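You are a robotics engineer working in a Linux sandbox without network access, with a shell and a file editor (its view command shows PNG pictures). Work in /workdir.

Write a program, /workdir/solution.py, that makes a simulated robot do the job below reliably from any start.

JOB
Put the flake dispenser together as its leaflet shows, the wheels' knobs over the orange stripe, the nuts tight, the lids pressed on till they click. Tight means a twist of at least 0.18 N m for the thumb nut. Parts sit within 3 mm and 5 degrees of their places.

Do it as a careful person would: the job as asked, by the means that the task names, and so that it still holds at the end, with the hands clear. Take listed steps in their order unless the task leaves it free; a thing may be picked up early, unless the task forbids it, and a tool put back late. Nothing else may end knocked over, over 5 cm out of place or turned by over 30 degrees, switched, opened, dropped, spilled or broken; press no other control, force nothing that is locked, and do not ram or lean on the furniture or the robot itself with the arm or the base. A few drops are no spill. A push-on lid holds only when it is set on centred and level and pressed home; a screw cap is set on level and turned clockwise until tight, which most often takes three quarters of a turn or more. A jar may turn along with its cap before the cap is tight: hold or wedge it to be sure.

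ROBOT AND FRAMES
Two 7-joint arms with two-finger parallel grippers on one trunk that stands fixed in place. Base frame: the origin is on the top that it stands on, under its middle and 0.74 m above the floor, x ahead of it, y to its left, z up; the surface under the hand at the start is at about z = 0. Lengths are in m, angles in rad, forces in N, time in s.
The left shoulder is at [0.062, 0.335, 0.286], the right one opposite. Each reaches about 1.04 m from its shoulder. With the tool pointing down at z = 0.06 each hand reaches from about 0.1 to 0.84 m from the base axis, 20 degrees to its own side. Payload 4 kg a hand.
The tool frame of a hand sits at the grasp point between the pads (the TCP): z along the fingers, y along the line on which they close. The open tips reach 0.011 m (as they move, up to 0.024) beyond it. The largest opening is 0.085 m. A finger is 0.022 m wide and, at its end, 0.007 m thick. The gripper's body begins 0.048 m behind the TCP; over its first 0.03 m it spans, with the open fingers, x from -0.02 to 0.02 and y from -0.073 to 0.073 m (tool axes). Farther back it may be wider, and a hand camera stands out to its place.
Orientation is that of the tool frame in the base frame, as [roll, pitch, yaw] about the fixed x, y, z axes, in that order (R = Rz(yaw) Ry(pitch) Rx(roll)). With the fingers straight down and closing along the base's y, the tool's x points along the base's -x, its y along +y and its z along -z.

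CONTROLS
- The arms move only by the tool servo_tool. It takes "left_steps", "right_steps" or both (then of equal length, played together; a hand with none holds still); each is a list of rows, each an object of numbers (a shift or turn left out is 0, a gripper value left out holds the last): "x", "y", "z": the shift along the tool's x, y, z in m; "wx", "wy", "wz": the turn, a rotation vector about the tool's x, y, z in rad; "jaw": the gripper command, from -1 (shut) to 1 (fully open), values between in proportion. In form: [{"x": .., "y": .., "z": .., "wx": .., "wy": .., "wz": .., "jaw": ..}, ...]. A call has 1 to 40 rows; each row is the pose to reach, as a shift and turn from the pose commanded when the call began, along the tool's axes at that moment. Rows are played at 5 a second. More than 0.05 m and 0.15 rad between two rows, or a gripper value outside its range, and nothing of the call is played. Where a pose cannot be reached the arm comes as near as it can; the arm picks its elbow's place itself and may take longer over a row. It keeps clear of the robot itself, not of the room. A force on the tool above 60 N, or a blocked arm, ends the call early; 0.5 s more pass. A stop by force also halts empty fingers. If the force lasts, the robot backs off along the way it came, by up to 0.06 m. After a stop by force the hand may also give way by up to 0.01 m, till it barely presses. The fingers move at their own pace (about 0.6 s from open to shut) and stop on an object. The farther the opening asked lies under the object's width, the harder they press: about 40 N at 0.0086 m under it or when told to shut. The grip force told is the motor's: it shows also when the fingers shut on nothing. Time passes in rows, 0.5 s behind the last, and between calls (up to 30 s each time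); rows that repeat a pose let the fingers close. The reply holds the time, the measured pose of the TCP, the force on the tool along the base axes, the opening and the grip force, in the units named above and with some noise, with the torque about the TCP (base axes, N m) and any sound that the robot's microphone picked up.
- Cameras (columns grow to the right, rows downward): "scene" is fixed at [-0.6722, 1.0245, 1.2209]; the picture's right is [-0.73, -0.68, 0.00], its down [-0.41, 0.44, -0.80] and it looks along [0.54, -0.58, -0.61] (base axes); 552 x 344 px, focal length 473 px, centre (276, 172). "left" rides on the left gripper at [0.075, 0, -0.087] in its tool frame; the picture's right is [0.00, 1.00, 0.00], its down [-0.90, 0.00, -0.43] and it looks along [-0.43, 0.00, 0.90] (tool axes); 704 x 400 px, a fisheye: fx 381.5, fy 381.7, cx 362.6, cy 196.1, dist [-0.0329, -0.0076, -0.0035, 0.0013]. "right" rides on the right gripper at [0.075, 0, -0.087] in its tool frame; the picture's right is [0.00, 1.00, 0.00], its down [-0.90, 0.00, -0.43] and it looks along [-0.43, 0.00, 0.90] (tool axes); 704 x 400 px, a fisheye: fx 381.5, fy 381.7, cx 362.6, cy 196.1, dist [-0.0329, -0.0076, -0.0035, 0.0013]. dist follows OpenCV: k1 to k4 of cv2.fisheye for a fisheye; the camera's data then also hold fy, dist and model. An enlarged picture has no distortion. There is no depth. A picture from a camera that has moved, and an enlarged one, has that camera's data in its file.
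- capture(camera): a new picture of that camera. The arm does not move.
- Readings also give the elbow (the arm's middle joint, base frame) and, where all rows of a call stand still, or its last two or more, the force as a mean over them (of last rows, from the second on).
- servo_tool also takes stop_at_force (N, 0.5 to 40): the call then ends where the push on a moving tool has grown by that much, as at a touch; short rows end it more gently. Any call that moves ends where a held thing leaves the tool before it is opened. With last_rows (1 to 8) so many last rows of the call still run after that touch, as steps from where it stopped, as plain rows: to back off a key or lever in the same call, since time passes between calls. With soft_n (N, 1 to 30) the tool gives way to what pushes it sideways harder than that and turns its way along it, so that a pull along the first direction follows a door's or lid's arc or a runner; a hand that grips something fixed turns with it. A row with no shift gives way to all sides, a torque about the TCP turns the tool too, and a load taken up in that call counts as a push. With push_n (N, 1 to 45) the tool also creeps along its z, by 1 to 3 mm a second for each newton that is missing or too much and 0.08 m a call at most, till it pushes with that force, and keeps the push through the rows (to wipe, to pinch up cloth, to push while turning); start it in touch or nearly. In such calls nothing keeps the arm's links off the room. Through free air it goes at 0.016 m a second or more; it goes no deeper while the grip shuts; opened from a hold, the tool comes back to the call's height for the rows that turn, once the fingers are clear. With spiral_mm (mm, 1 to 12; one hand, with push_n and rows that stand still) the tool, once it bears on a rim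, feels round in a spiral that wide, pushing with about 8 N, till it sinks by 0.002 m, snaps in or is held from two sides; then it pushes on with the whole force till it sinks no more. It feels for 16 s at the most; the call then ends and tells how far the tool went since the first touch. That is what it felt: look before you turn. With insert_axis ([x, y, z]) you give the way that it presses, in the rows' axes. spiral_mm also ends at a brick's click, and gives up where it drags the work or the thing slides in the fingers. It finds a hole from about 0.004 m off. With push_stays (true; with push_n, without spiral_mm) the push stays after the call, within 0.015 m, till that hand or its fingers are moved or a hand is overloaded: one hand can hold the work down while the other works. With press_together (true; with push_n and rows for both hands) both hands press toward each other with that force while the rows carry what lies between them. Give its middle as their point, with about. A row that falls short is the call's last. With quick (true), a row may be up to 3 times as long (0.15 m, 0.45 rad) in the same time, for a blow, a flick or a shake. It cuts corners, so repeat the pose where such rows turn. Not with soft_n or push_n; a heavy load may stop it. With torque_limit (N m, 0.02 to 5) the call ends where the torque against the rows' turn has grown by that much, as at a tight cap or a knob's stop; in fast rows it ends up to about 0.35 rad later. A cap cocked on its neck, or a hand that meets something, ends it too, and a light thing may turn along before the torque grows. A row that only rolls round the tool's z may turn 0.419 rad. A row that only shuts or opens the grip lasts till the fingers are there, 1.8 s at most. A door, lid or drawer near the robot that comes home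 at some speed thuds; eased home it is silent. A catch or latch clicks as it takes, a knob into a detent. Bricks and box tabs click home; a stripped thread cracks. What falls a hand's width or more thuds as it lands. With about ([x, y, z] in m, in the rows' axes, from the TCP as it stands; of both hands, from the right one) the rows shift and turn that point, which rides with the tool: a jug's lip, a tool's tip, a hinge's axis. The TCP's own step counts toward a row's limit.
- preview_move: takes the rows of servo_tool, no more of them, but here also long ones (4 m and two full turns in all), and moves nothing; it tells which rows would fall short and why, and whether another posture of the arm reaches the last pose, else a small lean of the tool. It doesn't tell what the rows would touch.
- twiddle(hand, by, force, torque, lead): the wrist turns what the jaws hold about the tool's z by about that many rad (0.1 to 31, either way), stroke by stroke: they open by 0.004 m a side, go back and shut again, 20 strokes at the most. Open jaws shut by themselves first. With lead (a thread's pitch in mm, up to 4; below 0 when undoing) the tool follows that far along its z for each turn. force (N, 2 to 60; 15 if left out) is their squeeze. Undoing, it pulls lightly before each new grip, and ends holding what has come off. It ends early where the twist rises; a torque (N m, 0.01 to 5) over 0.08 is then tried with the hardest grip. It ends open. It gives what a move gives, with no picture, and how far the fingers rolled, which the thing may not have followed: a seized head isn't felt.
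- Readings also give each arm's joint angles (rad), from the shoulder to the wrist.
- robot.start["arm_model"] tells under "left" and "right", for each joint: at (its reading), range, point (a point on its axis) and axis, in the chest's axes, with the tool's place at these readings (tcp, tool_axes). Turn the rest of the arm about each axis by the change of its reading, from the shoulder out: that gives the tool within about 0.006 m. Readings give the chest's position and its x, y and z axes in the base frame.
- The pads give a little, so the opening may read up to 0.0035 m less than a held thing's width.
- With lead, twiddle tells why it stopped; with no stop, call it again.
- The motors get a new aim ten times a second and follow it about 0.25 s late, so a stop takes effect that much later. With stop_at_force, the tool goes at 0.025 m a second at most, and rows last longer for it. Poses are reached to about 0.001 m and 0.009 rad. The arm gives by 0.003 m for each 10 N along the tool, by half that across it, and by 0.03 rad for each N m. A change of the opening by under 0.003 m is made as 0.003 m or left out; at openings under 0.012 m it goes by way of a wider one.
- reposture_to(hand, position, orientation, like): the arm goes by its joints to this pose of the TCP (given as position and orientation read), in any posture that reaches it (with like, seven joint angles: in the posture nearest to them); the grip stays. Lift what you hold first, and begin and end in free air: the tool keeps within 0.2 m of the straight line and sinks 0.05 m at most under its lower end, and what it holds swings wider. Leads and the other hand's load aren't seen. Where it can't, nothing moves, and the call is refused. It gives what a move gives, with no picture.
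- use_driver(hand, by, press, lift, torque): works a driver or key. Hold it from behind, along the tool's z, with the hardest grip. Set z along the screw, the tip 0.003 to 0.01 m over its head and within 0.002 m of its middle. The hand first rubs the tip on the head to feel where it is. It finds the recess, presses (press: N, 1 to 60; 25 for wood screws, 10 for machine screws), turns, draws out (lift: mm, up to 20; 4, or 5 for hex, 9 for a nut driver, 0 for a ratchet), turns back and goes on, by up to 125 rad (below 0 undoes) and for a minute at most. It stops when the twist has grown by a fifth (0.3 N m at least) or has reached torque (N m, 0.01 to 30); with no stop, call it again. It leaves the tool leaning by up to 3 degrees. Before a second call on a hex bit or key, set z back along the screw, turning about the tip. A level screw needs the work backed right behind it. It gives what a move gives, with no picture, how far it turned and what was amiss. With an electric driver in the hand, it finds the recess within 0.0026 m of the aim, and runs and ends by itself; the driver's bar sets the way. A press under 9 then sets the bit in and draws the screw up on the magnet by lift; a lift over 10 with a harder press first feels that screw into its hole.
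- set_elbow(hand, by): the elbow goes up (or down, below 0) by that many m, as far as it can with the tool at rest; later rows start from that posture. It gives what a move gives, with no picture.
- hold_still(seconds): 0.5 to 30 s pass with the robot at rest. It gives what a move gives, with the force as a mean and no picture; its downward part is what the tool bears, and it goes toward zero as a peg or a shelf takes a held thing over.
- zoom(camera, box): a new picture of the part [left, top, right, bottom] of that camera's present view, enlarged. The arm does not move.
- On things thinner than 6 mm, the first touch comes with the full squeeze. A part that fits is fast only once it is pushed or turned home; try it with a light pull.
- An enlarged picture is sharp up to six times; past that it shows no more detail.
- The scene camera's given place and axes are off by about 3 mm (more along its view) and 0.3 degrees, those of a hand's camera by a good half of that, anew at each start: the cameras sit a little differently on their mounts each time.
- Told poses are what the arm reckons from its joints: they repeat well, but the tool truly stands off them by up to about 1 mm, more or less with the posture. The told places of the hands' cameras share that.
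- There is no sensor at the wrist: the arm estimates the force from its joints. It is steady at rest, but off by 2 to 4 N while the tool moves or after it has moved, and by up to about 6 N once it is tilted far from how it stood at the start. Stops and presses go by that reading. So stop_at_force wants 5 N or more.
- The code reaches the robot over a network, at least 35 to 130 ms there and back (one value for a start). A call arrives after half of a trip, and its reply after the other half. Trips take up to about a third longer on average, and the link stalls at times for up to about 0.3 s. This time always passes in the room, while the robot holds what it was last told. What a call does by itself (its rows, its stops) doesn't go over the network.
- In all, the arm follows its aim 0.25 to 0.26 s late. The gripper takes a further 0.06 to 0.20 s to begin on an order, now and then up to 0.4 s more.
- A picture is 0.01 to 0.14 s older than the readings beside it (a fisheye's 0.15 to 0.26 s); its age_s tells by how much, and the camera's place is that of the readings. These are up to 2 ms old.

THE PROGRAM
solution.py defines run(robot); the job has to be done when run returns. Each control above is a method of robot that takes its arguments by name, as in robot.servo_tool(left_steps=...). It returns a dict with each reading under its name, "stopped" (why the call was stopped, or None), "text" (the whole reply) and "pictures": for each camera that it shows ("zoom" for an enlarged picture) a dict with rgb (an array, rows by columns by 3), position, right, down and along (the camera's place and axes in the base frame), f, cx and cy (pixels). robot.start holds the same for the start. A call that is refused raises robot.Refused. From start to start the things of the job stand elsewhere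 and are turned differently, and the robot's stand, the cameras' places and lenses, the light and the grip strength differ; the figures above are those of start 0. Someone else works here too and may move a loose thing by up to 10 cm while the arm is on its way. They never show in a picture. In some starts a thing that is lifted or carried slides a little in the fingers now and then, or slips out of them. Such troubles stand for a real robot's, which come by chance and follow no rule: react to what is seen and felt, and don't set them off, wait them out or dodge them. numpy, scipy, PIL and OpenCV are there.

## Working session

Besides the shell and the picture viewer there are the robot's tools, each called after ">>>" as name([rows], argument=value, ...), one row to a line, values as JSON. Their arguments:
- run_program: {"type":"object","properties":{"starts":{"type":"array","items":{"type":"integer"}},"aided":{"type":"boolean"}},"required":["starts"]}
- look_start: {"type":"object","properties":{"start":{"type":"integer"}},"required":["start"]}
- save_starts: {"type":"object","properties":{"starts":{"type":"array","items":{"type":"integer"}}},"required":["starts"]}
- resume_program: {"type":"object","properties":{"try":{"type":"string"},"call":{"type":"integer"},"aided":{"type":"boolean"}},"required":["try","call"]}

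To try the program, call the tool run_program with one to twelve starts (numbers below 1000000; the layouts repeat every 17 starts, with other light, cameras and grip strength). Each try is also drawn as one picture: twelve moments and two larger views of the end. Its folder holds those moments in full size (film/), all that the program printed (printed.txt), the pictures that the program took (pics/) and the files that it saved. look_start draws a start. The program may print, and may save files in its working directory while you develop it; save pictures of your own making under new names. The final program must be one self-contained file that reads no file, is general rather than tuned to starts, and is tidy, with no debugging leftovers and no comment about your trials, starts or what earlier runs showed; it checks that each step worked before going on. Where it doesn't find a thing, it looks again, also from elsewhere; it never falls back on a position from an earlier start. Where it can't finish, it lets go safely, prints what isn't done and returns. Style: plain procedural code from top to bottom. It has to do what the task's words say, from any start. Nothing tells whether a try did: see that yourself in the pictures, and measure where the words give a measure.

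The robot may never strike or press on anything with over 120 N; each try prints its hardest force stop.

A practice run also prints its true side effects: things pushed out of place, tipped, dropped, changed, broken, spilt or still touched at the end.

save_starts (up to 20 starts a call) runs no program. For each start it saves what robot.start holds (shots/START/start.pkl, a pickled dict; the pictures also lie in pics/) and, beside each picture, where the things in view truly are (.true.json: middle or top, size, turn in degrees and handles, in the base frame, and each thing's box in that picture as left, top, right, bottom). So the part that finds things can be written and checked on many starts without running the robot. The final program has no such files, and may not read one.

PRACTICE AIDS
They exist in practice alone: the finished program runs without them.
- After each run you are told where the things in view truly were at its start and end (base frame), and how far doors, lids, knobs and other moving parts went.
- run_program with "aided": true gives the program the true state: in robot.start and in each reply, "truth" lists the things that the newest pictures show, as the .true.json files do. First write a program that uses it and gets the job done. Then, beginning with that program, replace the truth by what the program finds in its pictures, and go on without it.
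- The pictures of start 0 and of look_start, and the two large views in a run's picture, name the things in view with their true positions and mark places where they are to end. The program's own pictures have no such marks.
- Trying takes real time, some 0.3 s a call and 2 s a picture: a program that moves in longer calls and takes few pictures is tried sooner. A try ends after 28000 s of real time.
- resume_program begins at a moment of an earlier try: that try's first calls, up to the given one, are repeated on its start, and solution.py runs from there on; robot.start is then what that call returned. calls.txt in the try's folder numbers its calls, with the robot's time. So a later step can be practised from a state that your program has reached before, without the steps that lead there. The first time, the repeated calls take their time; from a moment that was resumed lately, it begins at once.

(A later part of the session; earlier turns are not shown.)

```bash
cd /workdir && cat src/40_motion.py src/50_routes.py src/70_plan.py
```

```text
# ---------------------------------------------------------------- arms and cameras

HANDS = ("left", "right")
DOWN = np.diag([-1.0, 1, -1, 1])
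OPEN = 85 * MM
ROW_KEYS = ("x", "y", "z", "wx", "wy", "wz")
rig = Record()


def other(hand):
    return HANDS[hand == "left"]


def call(control, **arguments):
    """Runs one control of the robot and keeps its readings."""
    reply = getattr(rig.robot, control)(**arguments)
    rig.readings.update(reply)
    rig.clicked |= any(sound in str(reply.get("heard")) for sound in ("snap", "click"))
    return reply


def joints(hand):
    """The joint angles, counted for either arm as for the left one."""
    return rig.arms[hand].senses * rig.readings[hand + "_joint angles"]


def skew(hand, angles=None):
    """How a hand truly stands off its told pose, now or at these angles, as its joints' zeros are slightly off."""
    angles = joints(hand) if angles is None else angles
    return forward(hand, angles + rig.arms[hand].zeros) @ inverse(forward(hand, angles))


def tool_pose(hand):
    pose = shift(*rig.readings[hand + "_position"])
    pose[:3, :3] = Rotation.from_euler("xyz", rig.readings[hand + "_orientation"]).as_matrix()
    return skew(hand) @ pose


def opening(hand):
    return rig.readings[hand + "_grip_width"]


def set_up_rig(robot):
    rig.robot, rig.readings, rig.arms, rig.clicked = robot, dict(robot.start), {}, False
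    for hand, side in zip(HANDS, (1, -1)):
        told, lens = robot.start["arm_model"][hand], robot.start["pictures"][hand]
        chain = np.array([*told["point"][1::2], told["tcp"]])
        shoulder = np.r_[told["point"][0][:2], chain[0, 2]] + robot.start["chest position"]
        arm = rig.arms[hand] = Record(
            side=side, shoulder=shoulder, links=np.linalg.norm(np.diff(chain, axis=0), axis=1),
            limits=np.array(told["range"]), senses=np.resize([-np.sign(told["axis"][0][2]), 1], 7),
            parking=shift(*shoulder + [0.15, 0.21 * side, 0]) @ turn(Z * np.pi) @ DOWN,
            lens=lens, zeros=np.zeros(7), correction=np.eye(4),
            held=None, hold=None, width=None, slipped=False, mishaps=[])
        arm.aim = tool_pose(hand)
        arm.mount = inverse(arm.aim) @ camera_pose(lens)


def forward(hand, angles):
    """The tool's pose at these joint angles, leaving out the small offsets between the links."""
    arm = rig.arms[hand]
    pose = shift(*arm.shoulder) @ turn(-Z * angles[0])
    for bend, length, roll in zip(angles[1::2], arm.links, angles[2::2]):
        pose = pose @ turn(Y * bend) @ shift(z=length) @ turn(Z * roll)
    return pose @ turn(Z * np.pi)


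def posture(hand, poses):
    """The joint angles, with the elbow up, that come nearest to one pose or to each of many."""
    upper, lower, last = rig.arms[hand].links
    x, y, z = np.moveaxis(poses[..., :3, 3] - last * poses[..., :3, 2] - rig.arms[hand].shoulder, -1, 0)
    heading = np.arctan2(y, x)
    elbow = np.arccos(np.clip((x * x + y * y + z * z - upper ** 2 - lower ** 2) / (2 * upper * lower), -1, 1))
    shoulder = np.arctan2(np.hypot(x, y), z) - np.arctan2(lower * np.sin(elbow), upper + lower * np.cos(elbow))
    slope = shoulder + elbow
    along = np.stack([np.cos(heading) * np.sin(slope), np.sin(heading) * np.sin(slope), np.cos(slope)], -1)
    across = np.stack([-np.sin(heading), np.cos(heading), 0 * heading], -1)
    wrist = np.stack([np.cross(across, along), across, along], -2) @ poses[..., :3, :3]
    return np.stack([-heading, shoulder, 0 * elbow, elbow, np.arctan2(wrist[..., 1, 2], wrist[..., 0, 2]),
                     np.arccos(np.clip(wrist[..., 2, 2], -1, 1)), np.arctan2(-wrist[..., 2, 1], wrist[..., 2, 0])], -1)


def slack(hand, angles):
    """How far the joints are from the ends of their ranges, and the wrist from flipping over; 1 will just do."""
    low, high = rig.arms[hand].limits.T
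    spare = np.minimum((angles - low) / [0.9, 0.2, 0.3, 0.25, 0.3, 0.08, 0.3],
                       (high - angles) / [0.9, 0.2, 0.3, 0.04, 0.3, 0.08, 0.3]).min(-1)
    return np.minimum(spare, (np.cos(angles[..., 4]) * np.sin(angles[..., 5]) - 0.1) / 0.12)


def reachable(hand, pose):
    return slack(hand, posture(hand, pose)) > 0.5


def astray(hand):
    """By how many rad an arm has left the elbow-up posture, on which all plans count."""
    return np.abs(joints(hand) - posture(hand, tool_pose(hand))).max()


def note_arrival(hand, goal):
    """Keeps track of the commanded pose: a small miss is the joints' play, a large one means that it has shifted."""
    miss = step_between(goal, tool_pose(hand)).reshape(2, 3)
    size = (miss ** 2).sum(1, keepdims=True)
    rig.arms[hand].aim = nudged(goal, (miss * size / (size + np.square([[1.1 * MM], [0.008]]))).ravel())


def move(hand, *goals, width=None, stride=40 * MM, rest=0, **options):
    """Goes through the goals in straight lines. Gives why the arm was stopped, or None."""
    arm = rig.arms[hand]
    path = [arm.aim]
    for goal in goals:
        start, step = path[-1], step_between(path[-1], goal)
        count = int(max(np.linalg.norm(step[:3]) / stride, np.linalg.norm(step[3:]) / 0.14)) + 1
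        path += [nudged(start, step * (index + 1) / count) for index in range(count)]
    path = path[1:] + path[-1:] * rest
    jaw = {} if width is None else {"jaw": float(np.clip(2 * width / OPEN - 1, -1, 1))}
    for first in range(0, len(path), 22):
        start, poses, skew_before = arm.aim, path[first:first + 22], skew(hand)
        rows = [dict(zip(ROW_KEYS, step_between(start, pose).tolist()), **jaw) for pose in poses]
        stopped = call("servo_tool", **{hand + "_steps": rows}, **options)["stopped"]
        distance, angle = gap(poses[-1], tool_pose(hand))
        if stopped or "push_n" in options:
            arm.aim = tool_pose(hand)
            arm.slipped |= "left the tool" in (stopped or "")
            return stopped
        arm.aim = skew(hand) @ inverse(skew_before) @ poses[-1]
        if gap(start, arm.aim)[0] > 3 * MM:
            note_arrival(hand, arm.aim)
        if distance > 8 * MM or angle > 0.05:
            arm.aim = tool_pose(hand)
            return "fell short"
    return None


def back_off(hand, goal):
    """Leaves a touch. After a push the commanded pose lies deeper than the tool, so one move may not do."""
    if move(hand, goal, stride=15 * MM):
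        move(hand, goal, stride=15 * MM)


def reposture(hand, pose):
    """Goes to a pose by the joints, into the elbow-up posture. Tells whether it did."""
    try:
        stopped = call("reposture_to", hand=hand, position=pose[:3, 3].tolist(),
                       orientation=Rotation.from_matrix(pose[:3, :3]).as_euler("xyz").tolist(),
                       like=(rig.arms[hand].senses * posture(hand, pose)).tolist())["stopped"]
    except rig.robot.Refused:
        return False
    rig.arms[hand].aim = tool_pose(hand) if stopped else skew(hand) @ pose
    return not stopped


def place_camera(view):
    view.camera = skew(view.hand, view.angles) @ view.told @ rig.arms[view.hand].correction


def photograph(hand, points=None):
    """An enlarged view, from a hand's camera, of some points or of the middle of its picture."""
    arm = rig.arms[hand]
    height, width = arm.lens["rgb"].shape[:2]
    centre, half = np.array([arm.lens["cx"], arm.lens["cy"]]), height / 2
    if points is not None:
        local = carry(inverse(tool_pose(hand) @ arm.mount), points)
        angles = np.arctan2(np.linalg.norm(local[:, :2], axis=1, keepdims=True), local[:, 2:])
        pixels = np.clip(centre + arm.lens["f"] * angles * unit(local[:, :2]), 0, [width, height])
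        centre = (pixels.min(0) + pixels.max(0)) / 2
        half = np.clip(np.ptp(pixels, axis=0).max() / 2 + 15, 55, half)
    centre = np.clip(centre, half, [width - half, height - half])
    box = np.round(np.r_[centre - half, centre + half]).astype(int).tolist()
    picture = call("zoom", camera=hand, box=box)["pictures"]["zoom"]
    screens = [(gripper(opening(each)), tool_pose(each)) for each in HANDS]
    screens += [(SHAPES[rig.arms[each].held], tool_pose(each) @ rig.arms[each].hold)
                for each in HANDS if rig.arms[each].held]
    view = make_view(picture, screens + [(robot_stand(), np.eye(4))])
    view.hand, view.angles = hand, joints(hand)
    place_camera(view)
    return view


def viewpoint(hand, eye, yaw, lean):
    """The tool pose that puts a hand's camera at eye."""
    facing = turn(Z * yaw) @ DOWN @ turn(Y * lean)
    return shift(*eye) @ facing @ shift(*-rig.arms[hand].mount[:3, 3])


# ---------------------------------------------------------------- moving without touching anything

AMPLE = 40 * MM
MOST_MISHAPS = 3
world = Record(things=[], table=0.0, empty_spots=[])


@dataclass(eq=False)
class Thing:
    """Something on the table. Once it is built in, seat is its place in the frame of the dispenser's base."""
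    kind: str
    pose: np.ndarray
    seat: np.ndarray = None


def things_of(kind):
    return [thing for thing in world.things if thing.kind == kind]


def skin_of(thing):
    return carry(thing.pose, SHAPES[thing.kind].skin)


def robot_stand():
    """The arms' columns and the foot of the mast between them."""
    solids = [block(BLACK, 200, 110, 0, 125, x=-20), drum(BLACK, 60, 0, 300, x=-10)]
    for x, y, z in (arm.shoulder / MM for arm in rig.arms.values()):
        solids += [drum(WHITE, 98, 0, z + 50, x, y), block(BLACK, 98, 98, -10, 0, x, y)]
    return Record(solids=np.array(solids))


def room():
    """The table, the walls and the shelf overhead. The leaflet stands before the back wall, which is a vast drum here."""
    table, wall, behind = world.table / MM, np.array([650, 0]), X[:2]
    for leaflet in things_of("leaflet"):
        behind = -unit(leaflet.pose[:2, 2])
        wall = leaflet.pose[:2, 3] / MM + 105 * behind
    return [block(GREY, 4000, 4000, table - 500, table), drum(GREY, 2e6, 0, 2000, *wall + 1e6 * behind),
            drum(GREY, 2e6, table + 690, 2000, *wall + (1e6 - 290) * behind),
            *[block(GREY, 4000, 1000, 0, 2000, y=1260 * side) for side in SIDES]]


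def obstacles(hand, *spared):
    """What a hand must keep off: the room, the robot and the things."""
    idle = rig.arms[other(hand)]
    clouds = [skin_of(thing) for thing in world.things if thing not in spared]
    points = np.vstack([carry(idle.parking, gripper(OPEN).skin), *clouds])
    return Record(solids=np.vstack([room(), robot_stand().solids, drum(WHITE, 210, 0, 500, *idle.shoulder[:2] / MM)]),
                  points=points[points[:, 2] > world.table + 2 * MM])


def space_round(shape, pose, scene, ample=AMPLE):
    """How far a body stays from the obstacles, up to what is ample."""
    local = carry(inverse(pose), scene.points)
    for axis in range(3):
        line = shape.skin[:, axis]
        local = local[(local[:, axis] > line.min() - ample) & (local[:, axis] < line.max() + ample)]
    return min(clearance(shape.solids, local).min(initial=ample),
               distances(scene.solids, carry(pose, shape.skin)).min())


def space_for(hand, pose, scene):
    """How far a hand at this pose, and what it holds, stay from the obstacles."""
    arm = rig.arms[hand]
    space = space_round(gripper(opening(hand)), pose, scene)
    return min(space, space_round(SHAPES[arm.held], pose @ arm.hold, scene)) if arm.held else space


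def sweep(hand, start, goal):
    """Closely spaced poses after start up to goal, along which the joints turn evenly."""
    first, last = posture(hand, start), posture(hand, goal)
    count = int(max(gap(start, goal)[0] / 0.03, np.linalg.norm(last - first) / 0.12)) + 1
    shares = np.arange(1, count) / count
    poses = [forward(hand, first + share * (last - first)) for share in shares]
    for pose, share in zip(poses, shares):
        pose[2, 3] = start[2, 3] + share * (goal[2, 3] - start[2, 3])
    return poses + [goal]


def arch_over(hand, poses, scene):
    """Lifts a row of poses over the obstacles. Gives the least space along it and the path."""
    heights = []
    for pose in poses:
        tried = []
        for lift in np.arange(0, 0.3, 0.015):
            tried.append(space_for(hand, raised(pose, lift), scene) if reachable(hand, raised(pose, lift)) else -1)
            if tried[-1] > 0.7 * AMPLE:
                break
        heights.append(pose[2, 3] + 0.015 * np.argmax(np.round(tried, 3)))
    heights = np.minimum(np.maximum.accumulate(heights), np.maximum.accumulate(heights[::-1])[::-1])
    path = [raised(pose, height - pose[2, 3]) for pose, height in zip(poses, heights)]
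    path = [raised(pose, max(pose[2, 3], neighbour[2, 3]) - pose[2, 3])
            for pair in zip(path, path[1:]) for pose, neighbour in (pair, pair[::-1])]
    path = [pose for pose, before in zip(path, [poses[0]] + path) if max(gap(before, pose)) > 1e-4]
    space = min([space_for(hand, pose, scene) if reachable(hand, pose) else -1 for pose in path], default=AMPLE)
    return space, path + poses[-1:]


def route(hand, goal):
    """A path to the goal, direct or round a corner, that touches nothing; None if there is none."""
    start, scene = rig.arms[hand].aim, obstacles(hand)
    enough = min(10 * MM, 0.8 * space_for(hand, start, scene), 0.8 * space_for(hand, goal, scene))
    corners = [shift(0.13 * np.cos(angle), 0.13 * np.sin(angle)) @ end
               for end in (goal, start) for angle in np.arange(8) * 45 * DEG]
    corners.sort(key=lambda corner: gap(start, corner)[0] + gap(corner, goal)[0])
    for corner in [start, *corners] if space_for(hand, goal, scene) > 0 else []:
        if corner is start or reachable(hand, corner):
            space, path = arch_over(hand, [start, *sweep(hand, start, corner), *sweep(hand, corner, goal)], scene)
            if space >= max(enough, 0):
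                return path
    return None


def withdraw(hand):
    """Draws a hand straight back toward its shoulder, above everything."""
    arm = rig.arms[hand]
    high = raised(arm.aim, arm.parking[2, 3] - arm.aim[2, 3])
    outward = (high[:3, 3] - arm.shoulder) * [1, 1, 0]
    move(hand, high, shift(*0.26 * unit(outward) - outward) @ high)


def sort_out(hand):
    """Parks a withdrawn arm by its joints. A wrist that has flipped over is straightened first."""
    arm = rig.arms[hand]
    if not reposture(hand, arm.parking):
        move(hand, *sweep(hand, arm.aim, forward(hand, [-0.45 * arm.side, -0.1, 0, 2.2, 0, 0.3, 0])))
        reposture(hand, arm.parking)


def park(hand):
    """Takes a hand out of the way, with its elbow up."""
    arm = rig.arms[hand]
    if gap(arm.aim, arm.parking)[0] > 0.01:
        path = route(hand, arm.parking)
        if not path or move(hand, *path):
            withdraw(hand)
    if gap(arm.aim, arm.parking)[0] > 0.01 or astray(hand) > 0.4:
        sort_out(hand)


def travel(hand, goal):
    """Takes a hand to a pose in free air, with the other one out of the way. Tells whether it did."""
    arm = rig.arms[hand]
    park(other(hand))
    for _ in range(2):
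        if abs(np.sin(joints(hand)[1:3]).prod()) > 0.25:
            call("set_elbow", hand=hand, by=0.15)
        if astray(hand) > 1.1:
            park(hand)
        path = route(hand, goal)
        stopped = move(hand, *path) if path else "no way"
        if stopped != "fell short":
            break
    if stopped and not arm.slipped:
        arm.mishaps += [goal] * (1 if stopped in ("fell short", "no way") else MOST_MISHAPS)
    return not stopped


def bad_luck(hand, poses):
    """How often this hand has failed near one pose or near each of many."""
    return sum((np.linalg.norm(poses[..., :3, 3] - failed[:3, 3], axis=-1) < 0.1)
               & (np.linalg.norm(poses[..., :3, :3] - failed[:3, :3], axis=(-2, -1)) < 0.7)
               for failed in rig.arms[hand].mishaps)


# ---------------------------------------------------------------- choosing how to take a part

# Where each kind may be gripped: x and z of the middle between the pads and the width there, in mm,
# and the angle in degrees from the model's y to the line on which the pads close.
GRIPS = {
    "catcher": [(x, 3, 55, 0) for x in (0, -25, 25, -50, 50)],
    "pillar": [(0, z, 22, 0) for z in (20, 0, -20)],
    "plate": [(x, 2.5, 56, 0) for x in (0, -25, 25, -50, 50)],
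    "nut": [(0, z, 28, 0) for z in (4, 0)],
    "chute": [(0, z, 52, angle) for z in (22, 9) for angle in (0, 90)],
    "wheel": [(0, -35, 31, 0), (0, 6, 35, 0)],
    "hopper": [(0, z, 59, 0) for z in (28, 0)],
    "lid": [(0, 9, 22, 0), (0, -2, 60, 0)],
}
# How far off that middle the pads may sit, how far their tips reach past it (mm), and the cost of that.
BITES = [(0, 14, 0), (0, 9, 0.4), (0, 5, 1.5), (6, 7, 1.8), (-6, 7, 1.8)]
RELEASE = 9 * MM


@lru_cache(maxsize=None)
def grasps_of(kind):
    """All ways to hold a kind: the tool's poses in the model's frame, the widths and the costs."""
    found = []
    for (rank, (x, z, width, angle)), (aside, bite, cost), pitch in product(
            enumerate(GRIPS[kind]), BITES, np.arange(24) * 15 * DEG):
        pose = (shift(x * MM, 0, z * MM) @ turn(Z * angle * DEG) @ DOWN @ turn(Y * pitch)
                @ shift(aside * MM, 0, bite * MM - fingertip(width * MM)))
        if distances(gripper((width + 4) * MM).solids, carry(inverse(pose), SHAPES[kind].skin)).min() > 1.2 * MM:
            found.append((pose, width * MM, cost + 0.5 * rank + abs(x) / 16))
    return [np.array(column) for column in zip(*found)]


def awkwardness(hand, poses, most_tilt):
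    """The cost of tool poses by their tilt and by the arm's posture; inf where they will not do."""
    tilt, angles = np.arccos(np.clip(-poses[..., 2, 2], -1, 1)), posture(hand, poses)
    spare, mishaps = slack(hand, angles), bad_luck(hand, poses)
    cost = (6 * (tilt / most_tilt) ** 2 + 3 * tilt + 0.05 * angles[..., 6] ** 2 + 0.6 * angles[..., 1] ** 2
            + 2 / np.maximum(spare, 1) + 4 * mishaps)
    return np.where((spare > 1) & (tilt < most_tilt) & (mishaps < MOST_MISHAPS), cost, np.inf)


def way_in(hand, pose, spreads, width, scene, closed_scene, lift):
    """The best way for open jaws along the tool's z to a pose, from which closed ones go straight up.

    Gives its cost (inf if there is none), the pose where it begins and the opening to use.
    """
    best = Record(cost=np.inf)
    closed = space_round(gripper(width), pose, closed_scene, 10 * MM)
    if closed < MM or not reachable(hand, raised(pose, lift)):
        return best
    closed = min(closed, *[space_round(gripper(width), raised(pose, share * lift), closed_scene, 10 * MM)
                           for share in (0.3, 1)])
    for spread_by in spreads:
        jaws, space, start = min(width + spread_by, OPEN), closed, None
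        for back in np.array([0, 15, 35, 55, 72, 90]) * MM:
            here = space_round(gripper(jaws), pose @ shift(z=-back), scene, 10 * MM)
            if here < (MM if back < 0.04 else space) or not reachable(hand, pose @ shift(z=-back)):
                break
            space, start = min(space, here), pose @ shift(z=-back)
        if space >= MM and start is not None and gap(start, pose)[0] > 0.03:
            cost = (3 * MM / space) ** 2 + 0.02 / gap(start, pose)[0] + 8 * MM / spread_by
            if cost < best.cost:
                best = Record(cost=cost, start=start, back=gap(start, pose)[0], jaws=jaws, pose=pose)
    return best


def plan_transfer(thing, targets, depth, most_tilt):
    """Chooses a hand, a grasp and one of the targets, to which the thing is lowered from depth above.

    most_tilt bounds the tool's tilt at the target. Gives None if nothing fits.
    """
    holds, widths, costs = grasps_of(thing.kind)
    poses = [ends[None] @ holds[:, None] for ends in (thing.pose @ symmetries(thing.kind), targets)]
    guessed = [np.array([awkwardness(hand, end, tilt) for hand in HANDS])
               for end, tilt in zip(poses, (80 * DEG, most_tilt))]
    checked = [np.full(cost.shape, np.inf) for cost in guessed]
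    scenes = [(obstacles(hand), obstacles(hand, thing)) for hand in HANDS]
    ways = {}
    for doubt in 1 + 0.015 * np.arange(3000):
        hopes = [np.minimum(guess + doubt, check) for guess, check in zip(guessed, checked)]
        totals = costs + hopes[0].min(2) + hopes[1].min(2)
        if np.isinf(totals.min()):
            break
        arm, grasp = np.unravel_index(totals.argmin(), totals.shape)
        choices = [(end, arm, grasp, hopes[end][arm, grasp].argmin()) for end in (0, 1)]
        if all(choice in ways for choice in choices):
            return Record(hand=HANDS[arm], width=widths[grasp], hold=inverse(holds[grasp]), cost=totals.min(),
                          source=ways[choices[0]], target=ways[choices[1]])
        end, *index = next(choice for choice in choices if choice not in ways)
        way = way_in(HANDS[arm], poses[end][grasp, index[2]], [RELEASE] if end else [20 * MM, 8 * MM], widths[grasp],
                     scenes[arm][end], scenes[arm][1], depth + 0.03 if end else 0.1)
        ways[(end, *index)] = way
        checked[end][tuple(index)] = guessed[end][tuple(index)] + way.cost
        guessed[end][tuple(index)] = np.inf
    return None


def free_spots(thing):
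    """Some places on the bare table, among the furnishings, with room for a thing."""
    clouds = [skin_of(each)[::5, :2] for each in world.things if each.kind in FURNISHINGS]
    region = cv2.convexHull(np.vstack([*clouds, *[arm.shoulder[:2] for arm in rig.arms.values()]]).astype(np.float32))
    grid = np.array([(x, y, world.table) for x in np.arange(0.16, 0.56, 0.02) for y in np.arange(-0.5, 0.5, 0.02)
                     if cv2.pointPolygonTest(region, (x, y), True) > 0])
    space = np.min([clearance(SHAPES[each.kind].solids, carry(inverse(each.pose), grid))
                    for each in world.things if each is not thing], axis=0)
    space = np.minimum(space, clearance(robot_stand().solids, grid) - 0.06)
    spots = []
    for index in np.argsort(-space):
        if space[index] > min(SHAPES[thing.kind].radius, 0.03) + 0.01 \
                and all(np.linalg.norm(grid[index] - spot) > 0.07 for spot in spots):
            spots.append(grid[index])
    return spots[:8]


def resting_poses(thing, ups):
    """Poses in which a thing could be put down clear of the others, with one of these directions up."""
    shape, scene = SHAPES[thing.kind], obstacles(HANDS[0], thing)
    scene.solids = robot_stand().solids
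    poses = [raised(shift(*spot), -(shape.skin @ up).min()) @ turn(Z * yaw) @ standing_on(up)
             for spot, up, yaw in product(free_spots(thing), ups, np.arange(12) * 30 * DEG)]
    return np.array([pose for pose in poses if space_round(shape, pose, scene) > 20 * MM]).reshape(-1, 4, 4)
```

```bash
cd /workdir && cat src/80_job.py src/90_run.py; cat dev/hook.py
```

```text
# ---------------------------------------------------------------- handling one part

def jaws(hand, width):
    move(hand, rig.arms[hand].aim, width=width, rest=1)


def inspect(thing, hand):
    """Measures a loose part and its neighbours from close by. Tells whether the part is where it was."""
    shape = SHAPES[thing.kind]
    middle = carry(thing.pose, shape.middle)
    views = look_round(middle, shape.radius + 0.06, max(0.22, 2.4 * shape.radius), hand)
    if len(views) < 2:
        return True
    gone = review(views, thing)
    pose, score = settle_closely(thing.kind, thing.pose, views, screens_near(middle, thing))
    if score > SURE:
        thing.pose = pose
    else:
        gone.append(thing)
        give_up(thing)
    if gone:
        find_near(gone[-1].pose[:3, 3])
    return thing in world.things


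def still_there(thing, hand):
    """Whether one more picture, just before the grasp, shows the thing unmoved."""
    view, screens = photograph(hand, skin_of(thing)), screens_near(thing.pose[:3, 3], thing)
    pose, score = match(thing.kind, thing.pose, [view], freedom([4, 4, 0.3], [0.3, 0.3, 4]), 4 * MM, screens)
    return score > SEEN and gap(pose, thing.pose)[0] < 3 * MM


def holding(hand):
    """Whether the hand still has its part. If that is lost, looks for it below."""
    arm = rig.arms[hand]
    if arm.held and (arm.slipped or opening(hand) < arm.width - 8 * MM):
        arm.held, arm.slipped, point = None, False, arm.aim[:3, 3]
        move(hand, raised(arm.aim, np.clip(world.table + 0.31 - point[2], 0, 0.06)), width=arm.width + RELEASE)
        find_near(point)
    return bool(arm.held)


def grip(thing, plan):
    """Closes the fingers on a thing and eases it off its support. Tells whether it is between them."""
    hand, arm = plan.hand, rig.arms[plan.hand]
    jaws(hand, 0)
    if abs(opening(hand) - plan.width) < 4 * MM:
        aside, _, deeper = step_between(plan.source.pose, tool_pose(hand))[:3]
        arm.hold, arm.width, arm.slipped = shift(-aside, 0, -deeper) @ plan.hold, plan.width, False
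        if not move(hand, raised(arm.aim, 0.025), stop_at_force=30) or arm.slipped:
            arm.held = thing.kind
            forget(thing)
            return True
    jaws(hand, plan.source.jaws)
    return False


def pick(thing, plan):
    """Takes a thing and lifts it. Tells whether it is in the hand."""
    hand, way, arm = plan.hand, plan.source, rig.arms[plan.hand]
    if not travel(hand, way.start):
        return False
    jaws(hand, way.jaws)
    if still_there(thing, hand):
        move(hand, way.pose, stop_at_force=10)
        if gap(arm.aim, way.pose)[0] < 3 * MM and grip(thing, plan):
            move(hand, raised(arm.aim, 0.06))
            return holding(hand)
        back_off(hand, way.start)
    arm.mishaps.append(way.pose)
    give_up(thing)
    find_near(thing.pose[:3, 3])
    return False


def measure_hold(hand, view, screens=()):
    """Measures how the part sits in the fingers, where it may have slid or swung."""
    arm, tool = rig.arms[hand], tool_pose(hand)
    bare = Record(**{**vars(view), "screens": [*view.screens[:2], *screens]})
    pieces = [(SHAPES[arm.held], arm.hold)]
    pose, score = fit(pieces, tool, [bare], freedom([0.6, 0.5, 0.3], [0.4, 0.6, 0.4]), 3 * MM)
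    score = max(score + 0.06, SEEN)
    for swing, drop in product((0, -14, 14, -30, 30, -48, 48), (0, 8 * MM, -8 * MM)):
        if abs(swing) < 20 or score < 0.65:
            guess = raised(tool, -drop) @ turn(Y * swing * DEG)
            slid, slid_score = fit(pieces, guess, [bare], freedom([6, 0.5, 6], [0.5, 10, 0.5]), 7 * MM)
            if slid_score > score:
                pose, score = slid, slid_score
    arm.hold = inverse(tool) @ pose @ arm.hold


def too_high(hand, place):
    """How far the held part is above a pose."""
    return (tool_pose(hand) @ rig.arms[hand].hold)[2, 3] - place[2, 3]


def lower(hand, place):
    """Lowers the held part toward a pose till it bears on something."""
    move(hand, raised(place, -4 * MM) @ inverse(rig.arms[hand].hold), stop_at_force=8)


def let_go(hand, back):
    """Opens the fingers a little and draws the hand back by so much."""
    arm = rig.arms[hand]
    arm.held = None
    jaws(hand, arm.width + RELEASE)
    back_off(hand, arm.aim @ shift(z=-back))


def put_down(hand, way, place):
    """Sets the held part down on the table. Tells whether the hand is empty."""
    arm = rig.arms[hand]
    if travel(hand, raised(way.pose, 0.04)) and holding(hand):
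        measure_hold(hand, photograph(hand, carry(raised(place, 0.04), SHAPES[arm.held].skin)))
        move(hand, raised(place, 0.015) @ inverse(arm.hold), stop_at_force=10) or lower(hand, place)
        if holding(hand) and too_high(hand, place) < 0.012:
            world.things.append(Thing(arm.held, tool_pose(hand) @ arm.hold))
            let_go(hand, way.back)
        elif arm.held:
            back_off(hand, raised(way.pose, 0.04))
    return not holding(hand)


def set_aside(hand):
    """Puts the held part down on any free spot, or at the worst on whatever is below it."""
    arm, scene = rig.arms[hand], obstacles(hand)
    places = resting_poses(Thing(arm.held, None), KINDS[arm.held].ups)
    costs = awkwardness(hand, places @ inverse(arm.hold), 80 * DEG)
    for place in places[np.argsort(costs)[:min(np.isfinite(costs).sum(), 30)]]:
        way = way_in(hand, place @ inverse(arm.hold), [RELEASE], arm.width, scene, scene, 0.04)
        if np.isfinite(way.cost) and not bad_luck(hand, way.pose):
            if put_down(hand, way, place):
                return
            arm.mishaps.append(way.pose)
    park(hand)
    move(hand, raised(arm.aim, world.table - arm.aim[2, 3]), stop_at_force=8)
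    if holding(hand):
        world.things.append(Thing(arm.held, tool_pose(hand) @ arm.hold))
        let_go(hand, 0.09)


def shift_part(thing, plan):
    """Takes a loose part to another place on the table."""
    if pick(thing, plan) and not put_down(plan.hand, plan.target, plan.target.pose @ plan.hold):
        set_aside(plan.hand)


# ---------------------------------------------------------------- the job

# The leaflet's steps: the part, the part that guides it, its place in the base's frame (where x is
# not zero, there is one on either side) and how far above that it first meets the dispenser, in mm.
# A nut's place is at the top of its thread.
STEPS = [("catcher", "base", (0, 0, 22), 6), ("pillar", "base", (108, 0, 53), 96),
         ("plate", "base", (0, 0, 92), 26), ("nut", "base", (108, 0, 111.5), 11),
         ("chute", "plate", (45, 0, 113), 18), ("wheel", "chute", (45, -6, 118), 48),
         ("hopper", "chute", (45, 0, 186), 9), ("lid", "hopper", (45, 0, 240.5), 7)]
THREAD_PITCH, THREAD_LENGTH, TIGHT = 1.25, 7.5 * MM, 0.3


def place_of(step):
    """Where a step's part has to go, by the part that guides it; and that part."""
    guide = min([part for part in assembly() if part.kind == step.guide],
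                key=lambda part: 0 if part.seat is None else gap(part.seat, step.seat)[0])
    return guide.pose @ (step.seat if guide.seat is None else inverse(guide.seat) @ step.seat), guide


def in_place(kind, pose, place, sunk=0.0):
    """Whether a part sits at a place, or at most by so much below it."""
    for same in symmetries(kind):
        miss = step_between(raised(place, np.clip(pose[2, 3] - place[2, 3], -sunk, 0)) @ same, pose)
        if np.linalg.norm(miss[:3]) < 2.8 * MM and np.linalg.norm(miss[3:6 if KINDS[kind].folds else 5]) < 4 * DEG:
            return True
    return False


def plan_step(thing, step):
    return plan_transfer(thing, place_of(step)[0] @ symmetries(step.kind), step.depth, 50 * DEG)


def plan_detour(thing, step, stops=2):
    """Plans to put a part down where it can be taken afresh, so that it gets to its seat after so many stops."""
    ups = KINDS[thing.kind].ups
    for left, resting in enumerate([ups[:1], ups][:stops]):
        targets = resting_poses(thing, resting)
        for _ in range(8):
            plan = len(targets) and plan_transfer(thing, targets, 0.01, 80 * DEG)
            if not plan:
                break
            pose, thing.pose = thing.pose, plan.target.pose @ plan.hold
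            onward = left and plan_detour(thing, step, left) or plan_step(thing, step)
            misses = np.array([gap(target, thing.pose) for target in targets])
            targets, thing.pose = targets[(misses > (0.01, 0.6)).any(1)], pose
            if onward:
                return plan
    return None


def make_room(thing, step):
    """Moves a neighbour away that keeps the hand from a thing or from its seat."""
    ends = thing.pose, place_of(step)[0]
    neighbours = sorted(loose_parts(), key=lambda part: min(gap(part.pose, end)[0] for end in ends))
    for neighbour in neighbours[1:5]:
        forget(neighbour)
        helps = plan_step(thing, step) or plan_detour(thing, step)
        world.things.append(neighbour)
        if helps and inspect(neighbour, None):
            for ups in KINDS[neighbour.kind].ups[:1], KINDS[neighbour.kind].ups:
                targets = [pose for pose in resting_poses(neighbour, ups) if gap(pose, neighbour.pose)[0] > 0.1]
                plan = targets and plan_transfer(neighbour, np.array(targets), 0.01, 80 * DEG)
                if plan:
                    shift_part(neighbour, plan)
                    return


def photograph_assembly(hand):
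    return photograph(hand, np.vstack([skin_of(part) for part in assembly()]))


def line_up(hand, step, same):
    """Brings the held part to just above its seat, by pictures. Tells whether it is there.

    same is the turn, among those that leave the part looking the same, with which it goes in.
    """
    arm, shape, scene = rig.arms[hand], SHAPES[step.kind], obstacles(hand)
    place, guide = place_of(step)
    top = max(skin_of(part)[:, 2].max() for part in assembly() if part.kind != step.kind)
    height = max(step.depth, top - carry(place, shape.skin)[:, 2].min()) + 0.025
    over = raised(place @ same, height) @ inverse(arm.hold)
    beside = [shift(*0.07 * side * unit(over[:3, 1] * [1, 1, 0])) @ over for side in SIDES]
    beside = [pose for pose in beside if reachable(hand, pose) and space_for(hand, pose, scene) > 15 * MM]
    views = []
    for pose in sorted(beside, key=lambda pose: gap(arm.aim, pose)[0])[:1] + [over]:
        arrived = travel(hand, pose)
        if not holding(hand):
            return False
        views += [photograph_assembly(hand)] if arrived else []
    if not arrived:
        return False
    measure_hold(hand, views[-1])
    if not track_assembly(views):
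        find_assembly()
        return False
    place = place_of(step)[0] @ same
    if space_round(gripper(arm.width), place @ inverse(arm.hold), obstacles(hand)) < -MM:
        return False
    if move(hand, *[raised(place, rise) @ inverse(arm.hold) for rise in (height, step.depth + 0.014)],
            stop_at_force=10):
        return False
    view = photograph(hand, np.vstack([carry(pose, shape.skin) for pose in (place, arm.aim @ arm.hold)]))
    if guide.seat is not None:
        guide.pose = match(guide.kind, guide.pose, [*views, view], freedom([1, 1, 0.02], [0.01, 0.01, 1]), 3 * MM,
                           screens_near(place[:3, 3], guide))[0]
    measure_hold(hand, view)
    return not move(hand, raised(place_of(step)[0] @ same, step.depth + 6 * MM) @ inverse(arm.hold), stop_at_force=10)


def sink(hand, step, place):
    """Lowers the held part into its seat, feeling for it where it meets a rim. Tells whether it got there."""
    arm = rig.arms[hand]
    lower(hand, place)
    for spiral in ({}, {"spiral_mm": 4}):
        if 2.5 * MM < too_high(hand, place) < step.depth + 5 * MM and not arm.slipped:
            move(hand, arm.aim, rest=3, push_n=10, insert_axis=(-arm.aim[2, :3]).tolist(), **spiral)
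    if not holding(hand):
        return False
    view = photograph(hand, carry(arm.aim @ arm.hold, SHAPES[step.kind].skin))
    measure_hold(hand, view, screens_near(place[:3, 3]))
    return too_high(hand, place) < 2.5 * MM and gap(tool_pose(hand) @ arm.hold, place)[1] < 4.5 * DEG


def insert(plan, step):
    """Puts the held part into its seat. Tells whether it went all the way."""
    hand, arm = plan.hand, rig.arms[plan.hand]
    same = inverse(place_of(step)[0]) @ plan.target.pose @ plan.hold
    for _ in range(3):
        if holding(hand) and line_up(hand, step, same):
            place = place_of(step)[0] @ same
            if sink(hand, step, place):
                return True
            if arm.held:
                back_off(hand, raised(arm.aim, step.depth + 0.02 - too_high(hand, place)))
    if holding(hand):
        arm.mishaps.append(plan.target.pose)
    return False


def look_at_seat(hand, kind, place):
    """Looks for the part that was just left at a place. Gives it, as yet a loose thing, or None."""
    screens, shape = screens_near(place[:3, 3]), SHAPES[kind]
    view = photograph(hand, carry(place, shape.skin))
    pose, score = match(kind, place, [view], freedom([1.5, 1.5, 0.02], [0.01, 0.01, 2]), 3 * MM, screens)
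    if score < SURE + 0.1 or not in_place(kind, pose, place):
        views = look_round(place[:3, 3], shape.radius + 0.04, min(0.22, 0.42 - place[2, 3]), hand)
        pose, score = max([match(kind, place, views, freedom(*loose), reach * MM, screens)
                           for *loose, reach in ((1.5, 1, 3), (8, 10, 8))], key=lambda found: found[1])
    if score < SEEN:
        find_near(place[:3, 3])
        return None
    world.things.append(Thing(kind, pose))
    return world.things[-1]


def stand_over(part, rise, width, roll):
    """Brings a hand, fingers down, to where their tips are by rise above a part's middle.

    The wrist's roll is chosen near the one given. Gives the hand, or None if neither gets there.
    """
    for _ in range(3):
        options = []
        for hand in HANDS:
            scene = obstacles(hand)
            for yaw in np.arange(12) * 30 * DEG:
                pose = shift(*part.pose[:3, 3] + Z * (rise + fingertip(width))) @ turn(Z * yaw) @ DOWN
                if space_round(gripper(max(width, opening(hand))), pose, scene) > 8 * MM:
                    effort = gap(rig.arms[hand].aim, pose)[0] + abs(posture(hand, pose)[6] - roll)
                    options.append((awkwardness(hand, pose, 1) + effort, hand, pose))
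        _, hand, pose = min(options, key=lambda option: option[0], default=(0, None, None))
        if hand and travel(hand, pose):
            before = part.pose
            if not track_assembly([photograph_assembly(hand)]):
                find_assembly()
            elif not move(hand, shift(*(part.pose - before)[:3, 3]) @ pose, width=width, rest=3):
                return hand
    return None


def tighten(nut):
    """Runs a nut that sits on its thread down till it is tight. Tells whether it is."""
    hand = stand_over(nut, 0.035, 42 * MM, -1.2)
    if not hand:
        return False
    arm = rig.arms[hand]
    above, roll, stopped = arm.aim, joints(hand)[6], None
    around = shift(*nut.pose[:3, 3] + Z * (fingertip(28 * MM) - 3.5 * MM) - above[:3, 3]) @ above
    for rise in (0.018, 0):
        stopped = stopped or move(hand, raised(around, rise), stop_at_force=10)
    for _ in range(4):
        stopped = stopped or call("twiddle", hand=hand, by=20, force=20, torque=TIGHT, lead=THREAD_PITCH)["stopped"]
    arm.aim = tool_pose(hand)
    back_off(hand, raised(arm.aim, 0.07))
    move(hand, *[arm.aim @ turn(Z * share * (roll - joints(hand)[6])) for share in (0.5, 1)])
    forget(nut)
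    home = raised(assembly()[0].pose @ nut.seat, -THREAD_LENGTH)
    seen = look_at_seat(hand, "nut", home)
    if seen and in_place("nut", seen.pose, home) and "torque asked" in (stopped or ""):
        seen.pose, seen.seat = home, raised(nut.seat, -THREAD_LENGTH)
        return True
    return False


def press_home(lid):
    """Presses on a lid's knob with shut fingers, harder and harder, till it clicks. Tells whether it did."""
    hand = None if rig.clicked else stand_over(lid, 0.035, 0, 0)
    if hand:
        above = rig.arms[hand].aim
        knob = shift(*lid.pose[:3, 3] + Z * (fingertip(0) + 13 * MM) - above[:3, 3]) @ above
        if not move(hand, raised(knob, 8 * MM), stop_at_force=10):
            move(hand, raised(knob, -6 * MM), stop_at_force=6)
            for force in (15, 25, 35, 45):
                if not rig.clicked and tool_pose(hand)[2, 3] > knob[2, 3] - 5 * MM:
                    move(hand, rig.arms[hand].aim, rest=7, push_n=force)
        back_off(hand, above)
    return rig.clicked


def fasten(thing, step):
    """Counts a part that sits in its place as built in, once it is fast. Tells whether it is."""
    place = place_of(step)[0]
    thing.seat = step.seat
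    if step.kind == "nut":
        thing.pose = raised(place, min(thing.pose[2, 3] - place[2, 3], 0))
        fast = tighten(thing)
    else:
        thing.pose = place
        fast = step.kind != "lid" or press_home(thing)
    thing.seat = step.seat if fast else None
    return fast


def bring(step, candidates):
    """Takes the handiest of these parts to a step's seat, or at least one stage nearer to it."""
    options = [(plan_step(thing, step), thing) for thing in candidates]
    if not any(plan for plan, _ in options):
        options = [(plan_detour(thing, step), thing) for thing in candidates]
    plan, thing = min(options, key=lambda option: option[0].cost if option[0] else np.inf)
    if not inspect(thing, plan and plan.hand):
        return
    plan, rig.clicked = plan_step(thing, step), False
    if not plan:
        detour = plan_detour(thing, step)
        if detour:
            shift_part(thing, detour)
        else:
            make_room(thing, step)
    elif pick(thing, plan):
        if insert(plan, step):
            let_go(plan.hand, plan.target.back)
            look_at_seat(plan.hand, step.kind, place_of(step)[0])
        elif holding(plan.hand):
            set_aside(plan.hand)


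def build_in(step):
    """Does one step of the leaflet for one part. Tells whether it is done."""
    rig.clicked = False
    for _ in range(10):
        if not loose_parts(step.kind):
            find_anywhere()
        seated = [thing for thing in loose_parts(step.kind)
                  if in_place(step.kind, thing.pose, place_of(step)[0], THREAD_LENGTH * (step.kind == "nut"))]
        if seated and fasten(seated[0], step):
            return True
        if loose_parts(step.kind) and not (seated and step.kind == "nut"):
            in_the_way = [thing for thing in loose_parts(step.kind) if gap(thing.pose, place_of(step)[0])[0] < 0.04]
            bring(step, in_the_way or loose_parts(step.kind))
    return False


def leaflet_steps(base):
    """One step for each part, in the leaflet's order."""
    steps = []
    for kind, guide, (x, y, z), depth in STEPS:
        seats = [shift(side * x * MM, y * MM, z * MM) @ turn(-X * 90 * DEG * (kind == "wheel"))
                 for side in SIDES[:KINDS[kind].count]]
        steps += [Record(kind=kind, guide=guide, seat=seat, depth=depth * MM)
                  for seat in sorted(seats, key=lambda seat: -(base.pose @ seat)[1, 3])]
    return steps


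def run(robot):
    set_up_rig(robot)
    for hand in HANDS:
        withdraw(hand)
    take_stock(survey())
    if missing("base"):
        take_stock(survey())
    if missing("base"):
        print("Nothing is done: the dispenser's base was not found.")
        return
    steps = leaflet_steps(things_of("base")[0])
    while steps and build_in(steps[0]):
        steps.pop(0)
    for hand in HANDS:
        park(hand)
    if steps:
        print("Not done:", ", ".join(step.kind for step in steps))


# ---- dev hook
import pickle as _pk, time as _tm, traceback as _tb, copy as _cp
np.set_printoptions(precision=1,suppress=True,linewidth=190)
_log=[]; _call=call; _run=run; _T={'call':0,'d':0}
def _p(*a): print('%4d %4.0f'%(len(_log),rig.readings['t'])+' '*_T['d'],*a,flush=True)
def call(control,**a):
    t=_tm.time()
    try: r=_call(control,**a)
    except Exception as e:
        _p('!! refused',control,str(e)[:200]); raise
    _T['call']+=_tm.time()-t
    e={k:v for k,v in rig.readings.items() if k not in('pictures','arm_model')}
    e['control']=control; e['args']=a; e['corr']={h:rig.arms[h].correction for h in HANDS}
    e['things']=[(x.kind,x.pose,x.seat) for x in world.things]; e['table']=world.table
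    e['arms']={h:{k:getattr(rig.arms[h],k) for k in ('aim','held','hold','width','zeros')} for h in HANDS}
    if 'zoom' in r.get('pictures',{}): e['pic']={k:v for k,v in r['pictures']['zoom'].items() if k!='rgb'}
    _log.append(e)
    extra=[l for l in r['text'].split('\n') if not l.startswith(('stops so far','hardest press','t:','left_','right_','chest','left joints','right joints')) and control!='zoom' and l!='every row is in reach']
    if extra or r['stopped']: _p('  #',control,' | '.join(extra).replace("the force on the tool changed by as much as was asked; the commanded pose now lies on the row's line, as far along as the tool got",'TOUCH')[:400])
    return r
def _d(a,b): s=step_between(a,b); return np.r_[s[:3]/MM,s[3:]/DEG]
def _w(a,b): return np.r_[(b[:3,3]-a[:3,3])/MM,a[:3,:3]@step_between(a,b)[3:]/DEG]
def _tl(T): return round(np.arccos(np.clip(-T[2,2],-1,1))/DEG)
def _s(x):
    if isinstance(x,Thing): return '%s@%s'%(x.kind,(x.pose[:3,3]/MM).round().astype(int))
    if isinstance(x,Record):
        if hasattr(x,'source'): return 'plan(%s c%.0f t%d/%d w%.0f/%.0f)'%(x.hand,x.cost,_tl(x.source.pose),_tl(x.target.pose),x.width/MM,x.source.jaws/MM)
        if hasattr(x,'seat'): return '%s%+.0f'%(x.kind,x.seat[0,3]/MM)
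        return '.'
    if isinstance(x,np.ndarray): return '.' if x.ndim>1 else str((x/MM).round().astype(int))
    if isinstance(x,(list,tuple)): return '['+','.join(map(_s,x))+']'
    if isinstance(x,float): return '%.4f'%x
    return str(x)
_sc=[]
def _trace(name,quiet=None):
    if name not in globals(): return
    f=globals()[name]
    def g(*a,**k):
        before={x:x.pose for x in world.things}; holds={h:rig.arms[h].hold for h in HANDS}; t=_tm.process_time(); n=len(_sc)
        txt=' '.join(map(_s,a)); _T['d']+=1
        try: r=f(*a,**k)
        finally: _T['d']-=1
        more=''
        if name in('track_assembly',): more=_w(before[assembly()[0]],assembly()[0].pose)
        if name=='inspect' and a[0] in before: more=str(_w(before[a[0]],a[0].pose))+' tilt %.0f'%(np.arccos(np.clip(a[0].pose[2,2],-1,1))/DEG)
        if name=='line_up': g_=place_of(a[1])[1]; more=_w(before[g_],g_.pose)
        if name=='measure_hold': more=_d(np.eye(4),rig.arms[a[0]].hold@inverse(holds[a[0]]))
        if name=='search': more=_s([x for x in world.things if x not in before]); txt=''
        if name=='look_at_seat' and r: more=_w(a[2],r.pose)
        if name in('track_assembly','measure_hold','still_there','look_at_seat'): more=str(more)+' sc %.2f/%.2f'%(_sc[n],max(_sc[n:]))
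        if name in('lower','sink'): more=_w(a[-1],tool_pose(a[0])@rig.arms[a[0]].hold)
        if name=='pick': more='w %.1f'%(opening(a[1].hand)/MM)
        t=_tm.process_time()-t
        if quiet is None or not quiet(r): _p(name,txt,'->',_s(r),more,'cpu%.0f'%t if t>3 else '')
        return r
    globals()[name]=g
_fit=fit
def fit(*a,**k):
    r=_fit(*a,**k); _sc.append(r[1]); return r
for _n in 'inspect still_there pick measure_hold lower sink put_down set_aside make_room line_up look_at_seat tighten press_home reposture build_in track_assembly find_assembly find_near find_anywhere search'.split(): _trace(_n)
_trace('travel',lambda r:r); _trace('holding',lambda r:r); _trace('review',lambda r:not r); _trace('route',lambda r:r is not None); _trace('move',lambda r:r!='fell short')
def run(robot):
    t=_tm.time()
    try: _run(robot)
    except Exception: _tb.print_exc(file=__import__('sys').stdout); print('CRASH')
    st={k:v for k,v in robot.start.items()}
    _pk.dump((st,_log),open('log.pkl','wb'))
    print('real %.0f s, in calls %.0f s, cpu %.0f, sim %s'%(_tm.time()-t,_T['call'],_tm.process_time(),rig.readings['t']))
    print('\n'*3000)
```

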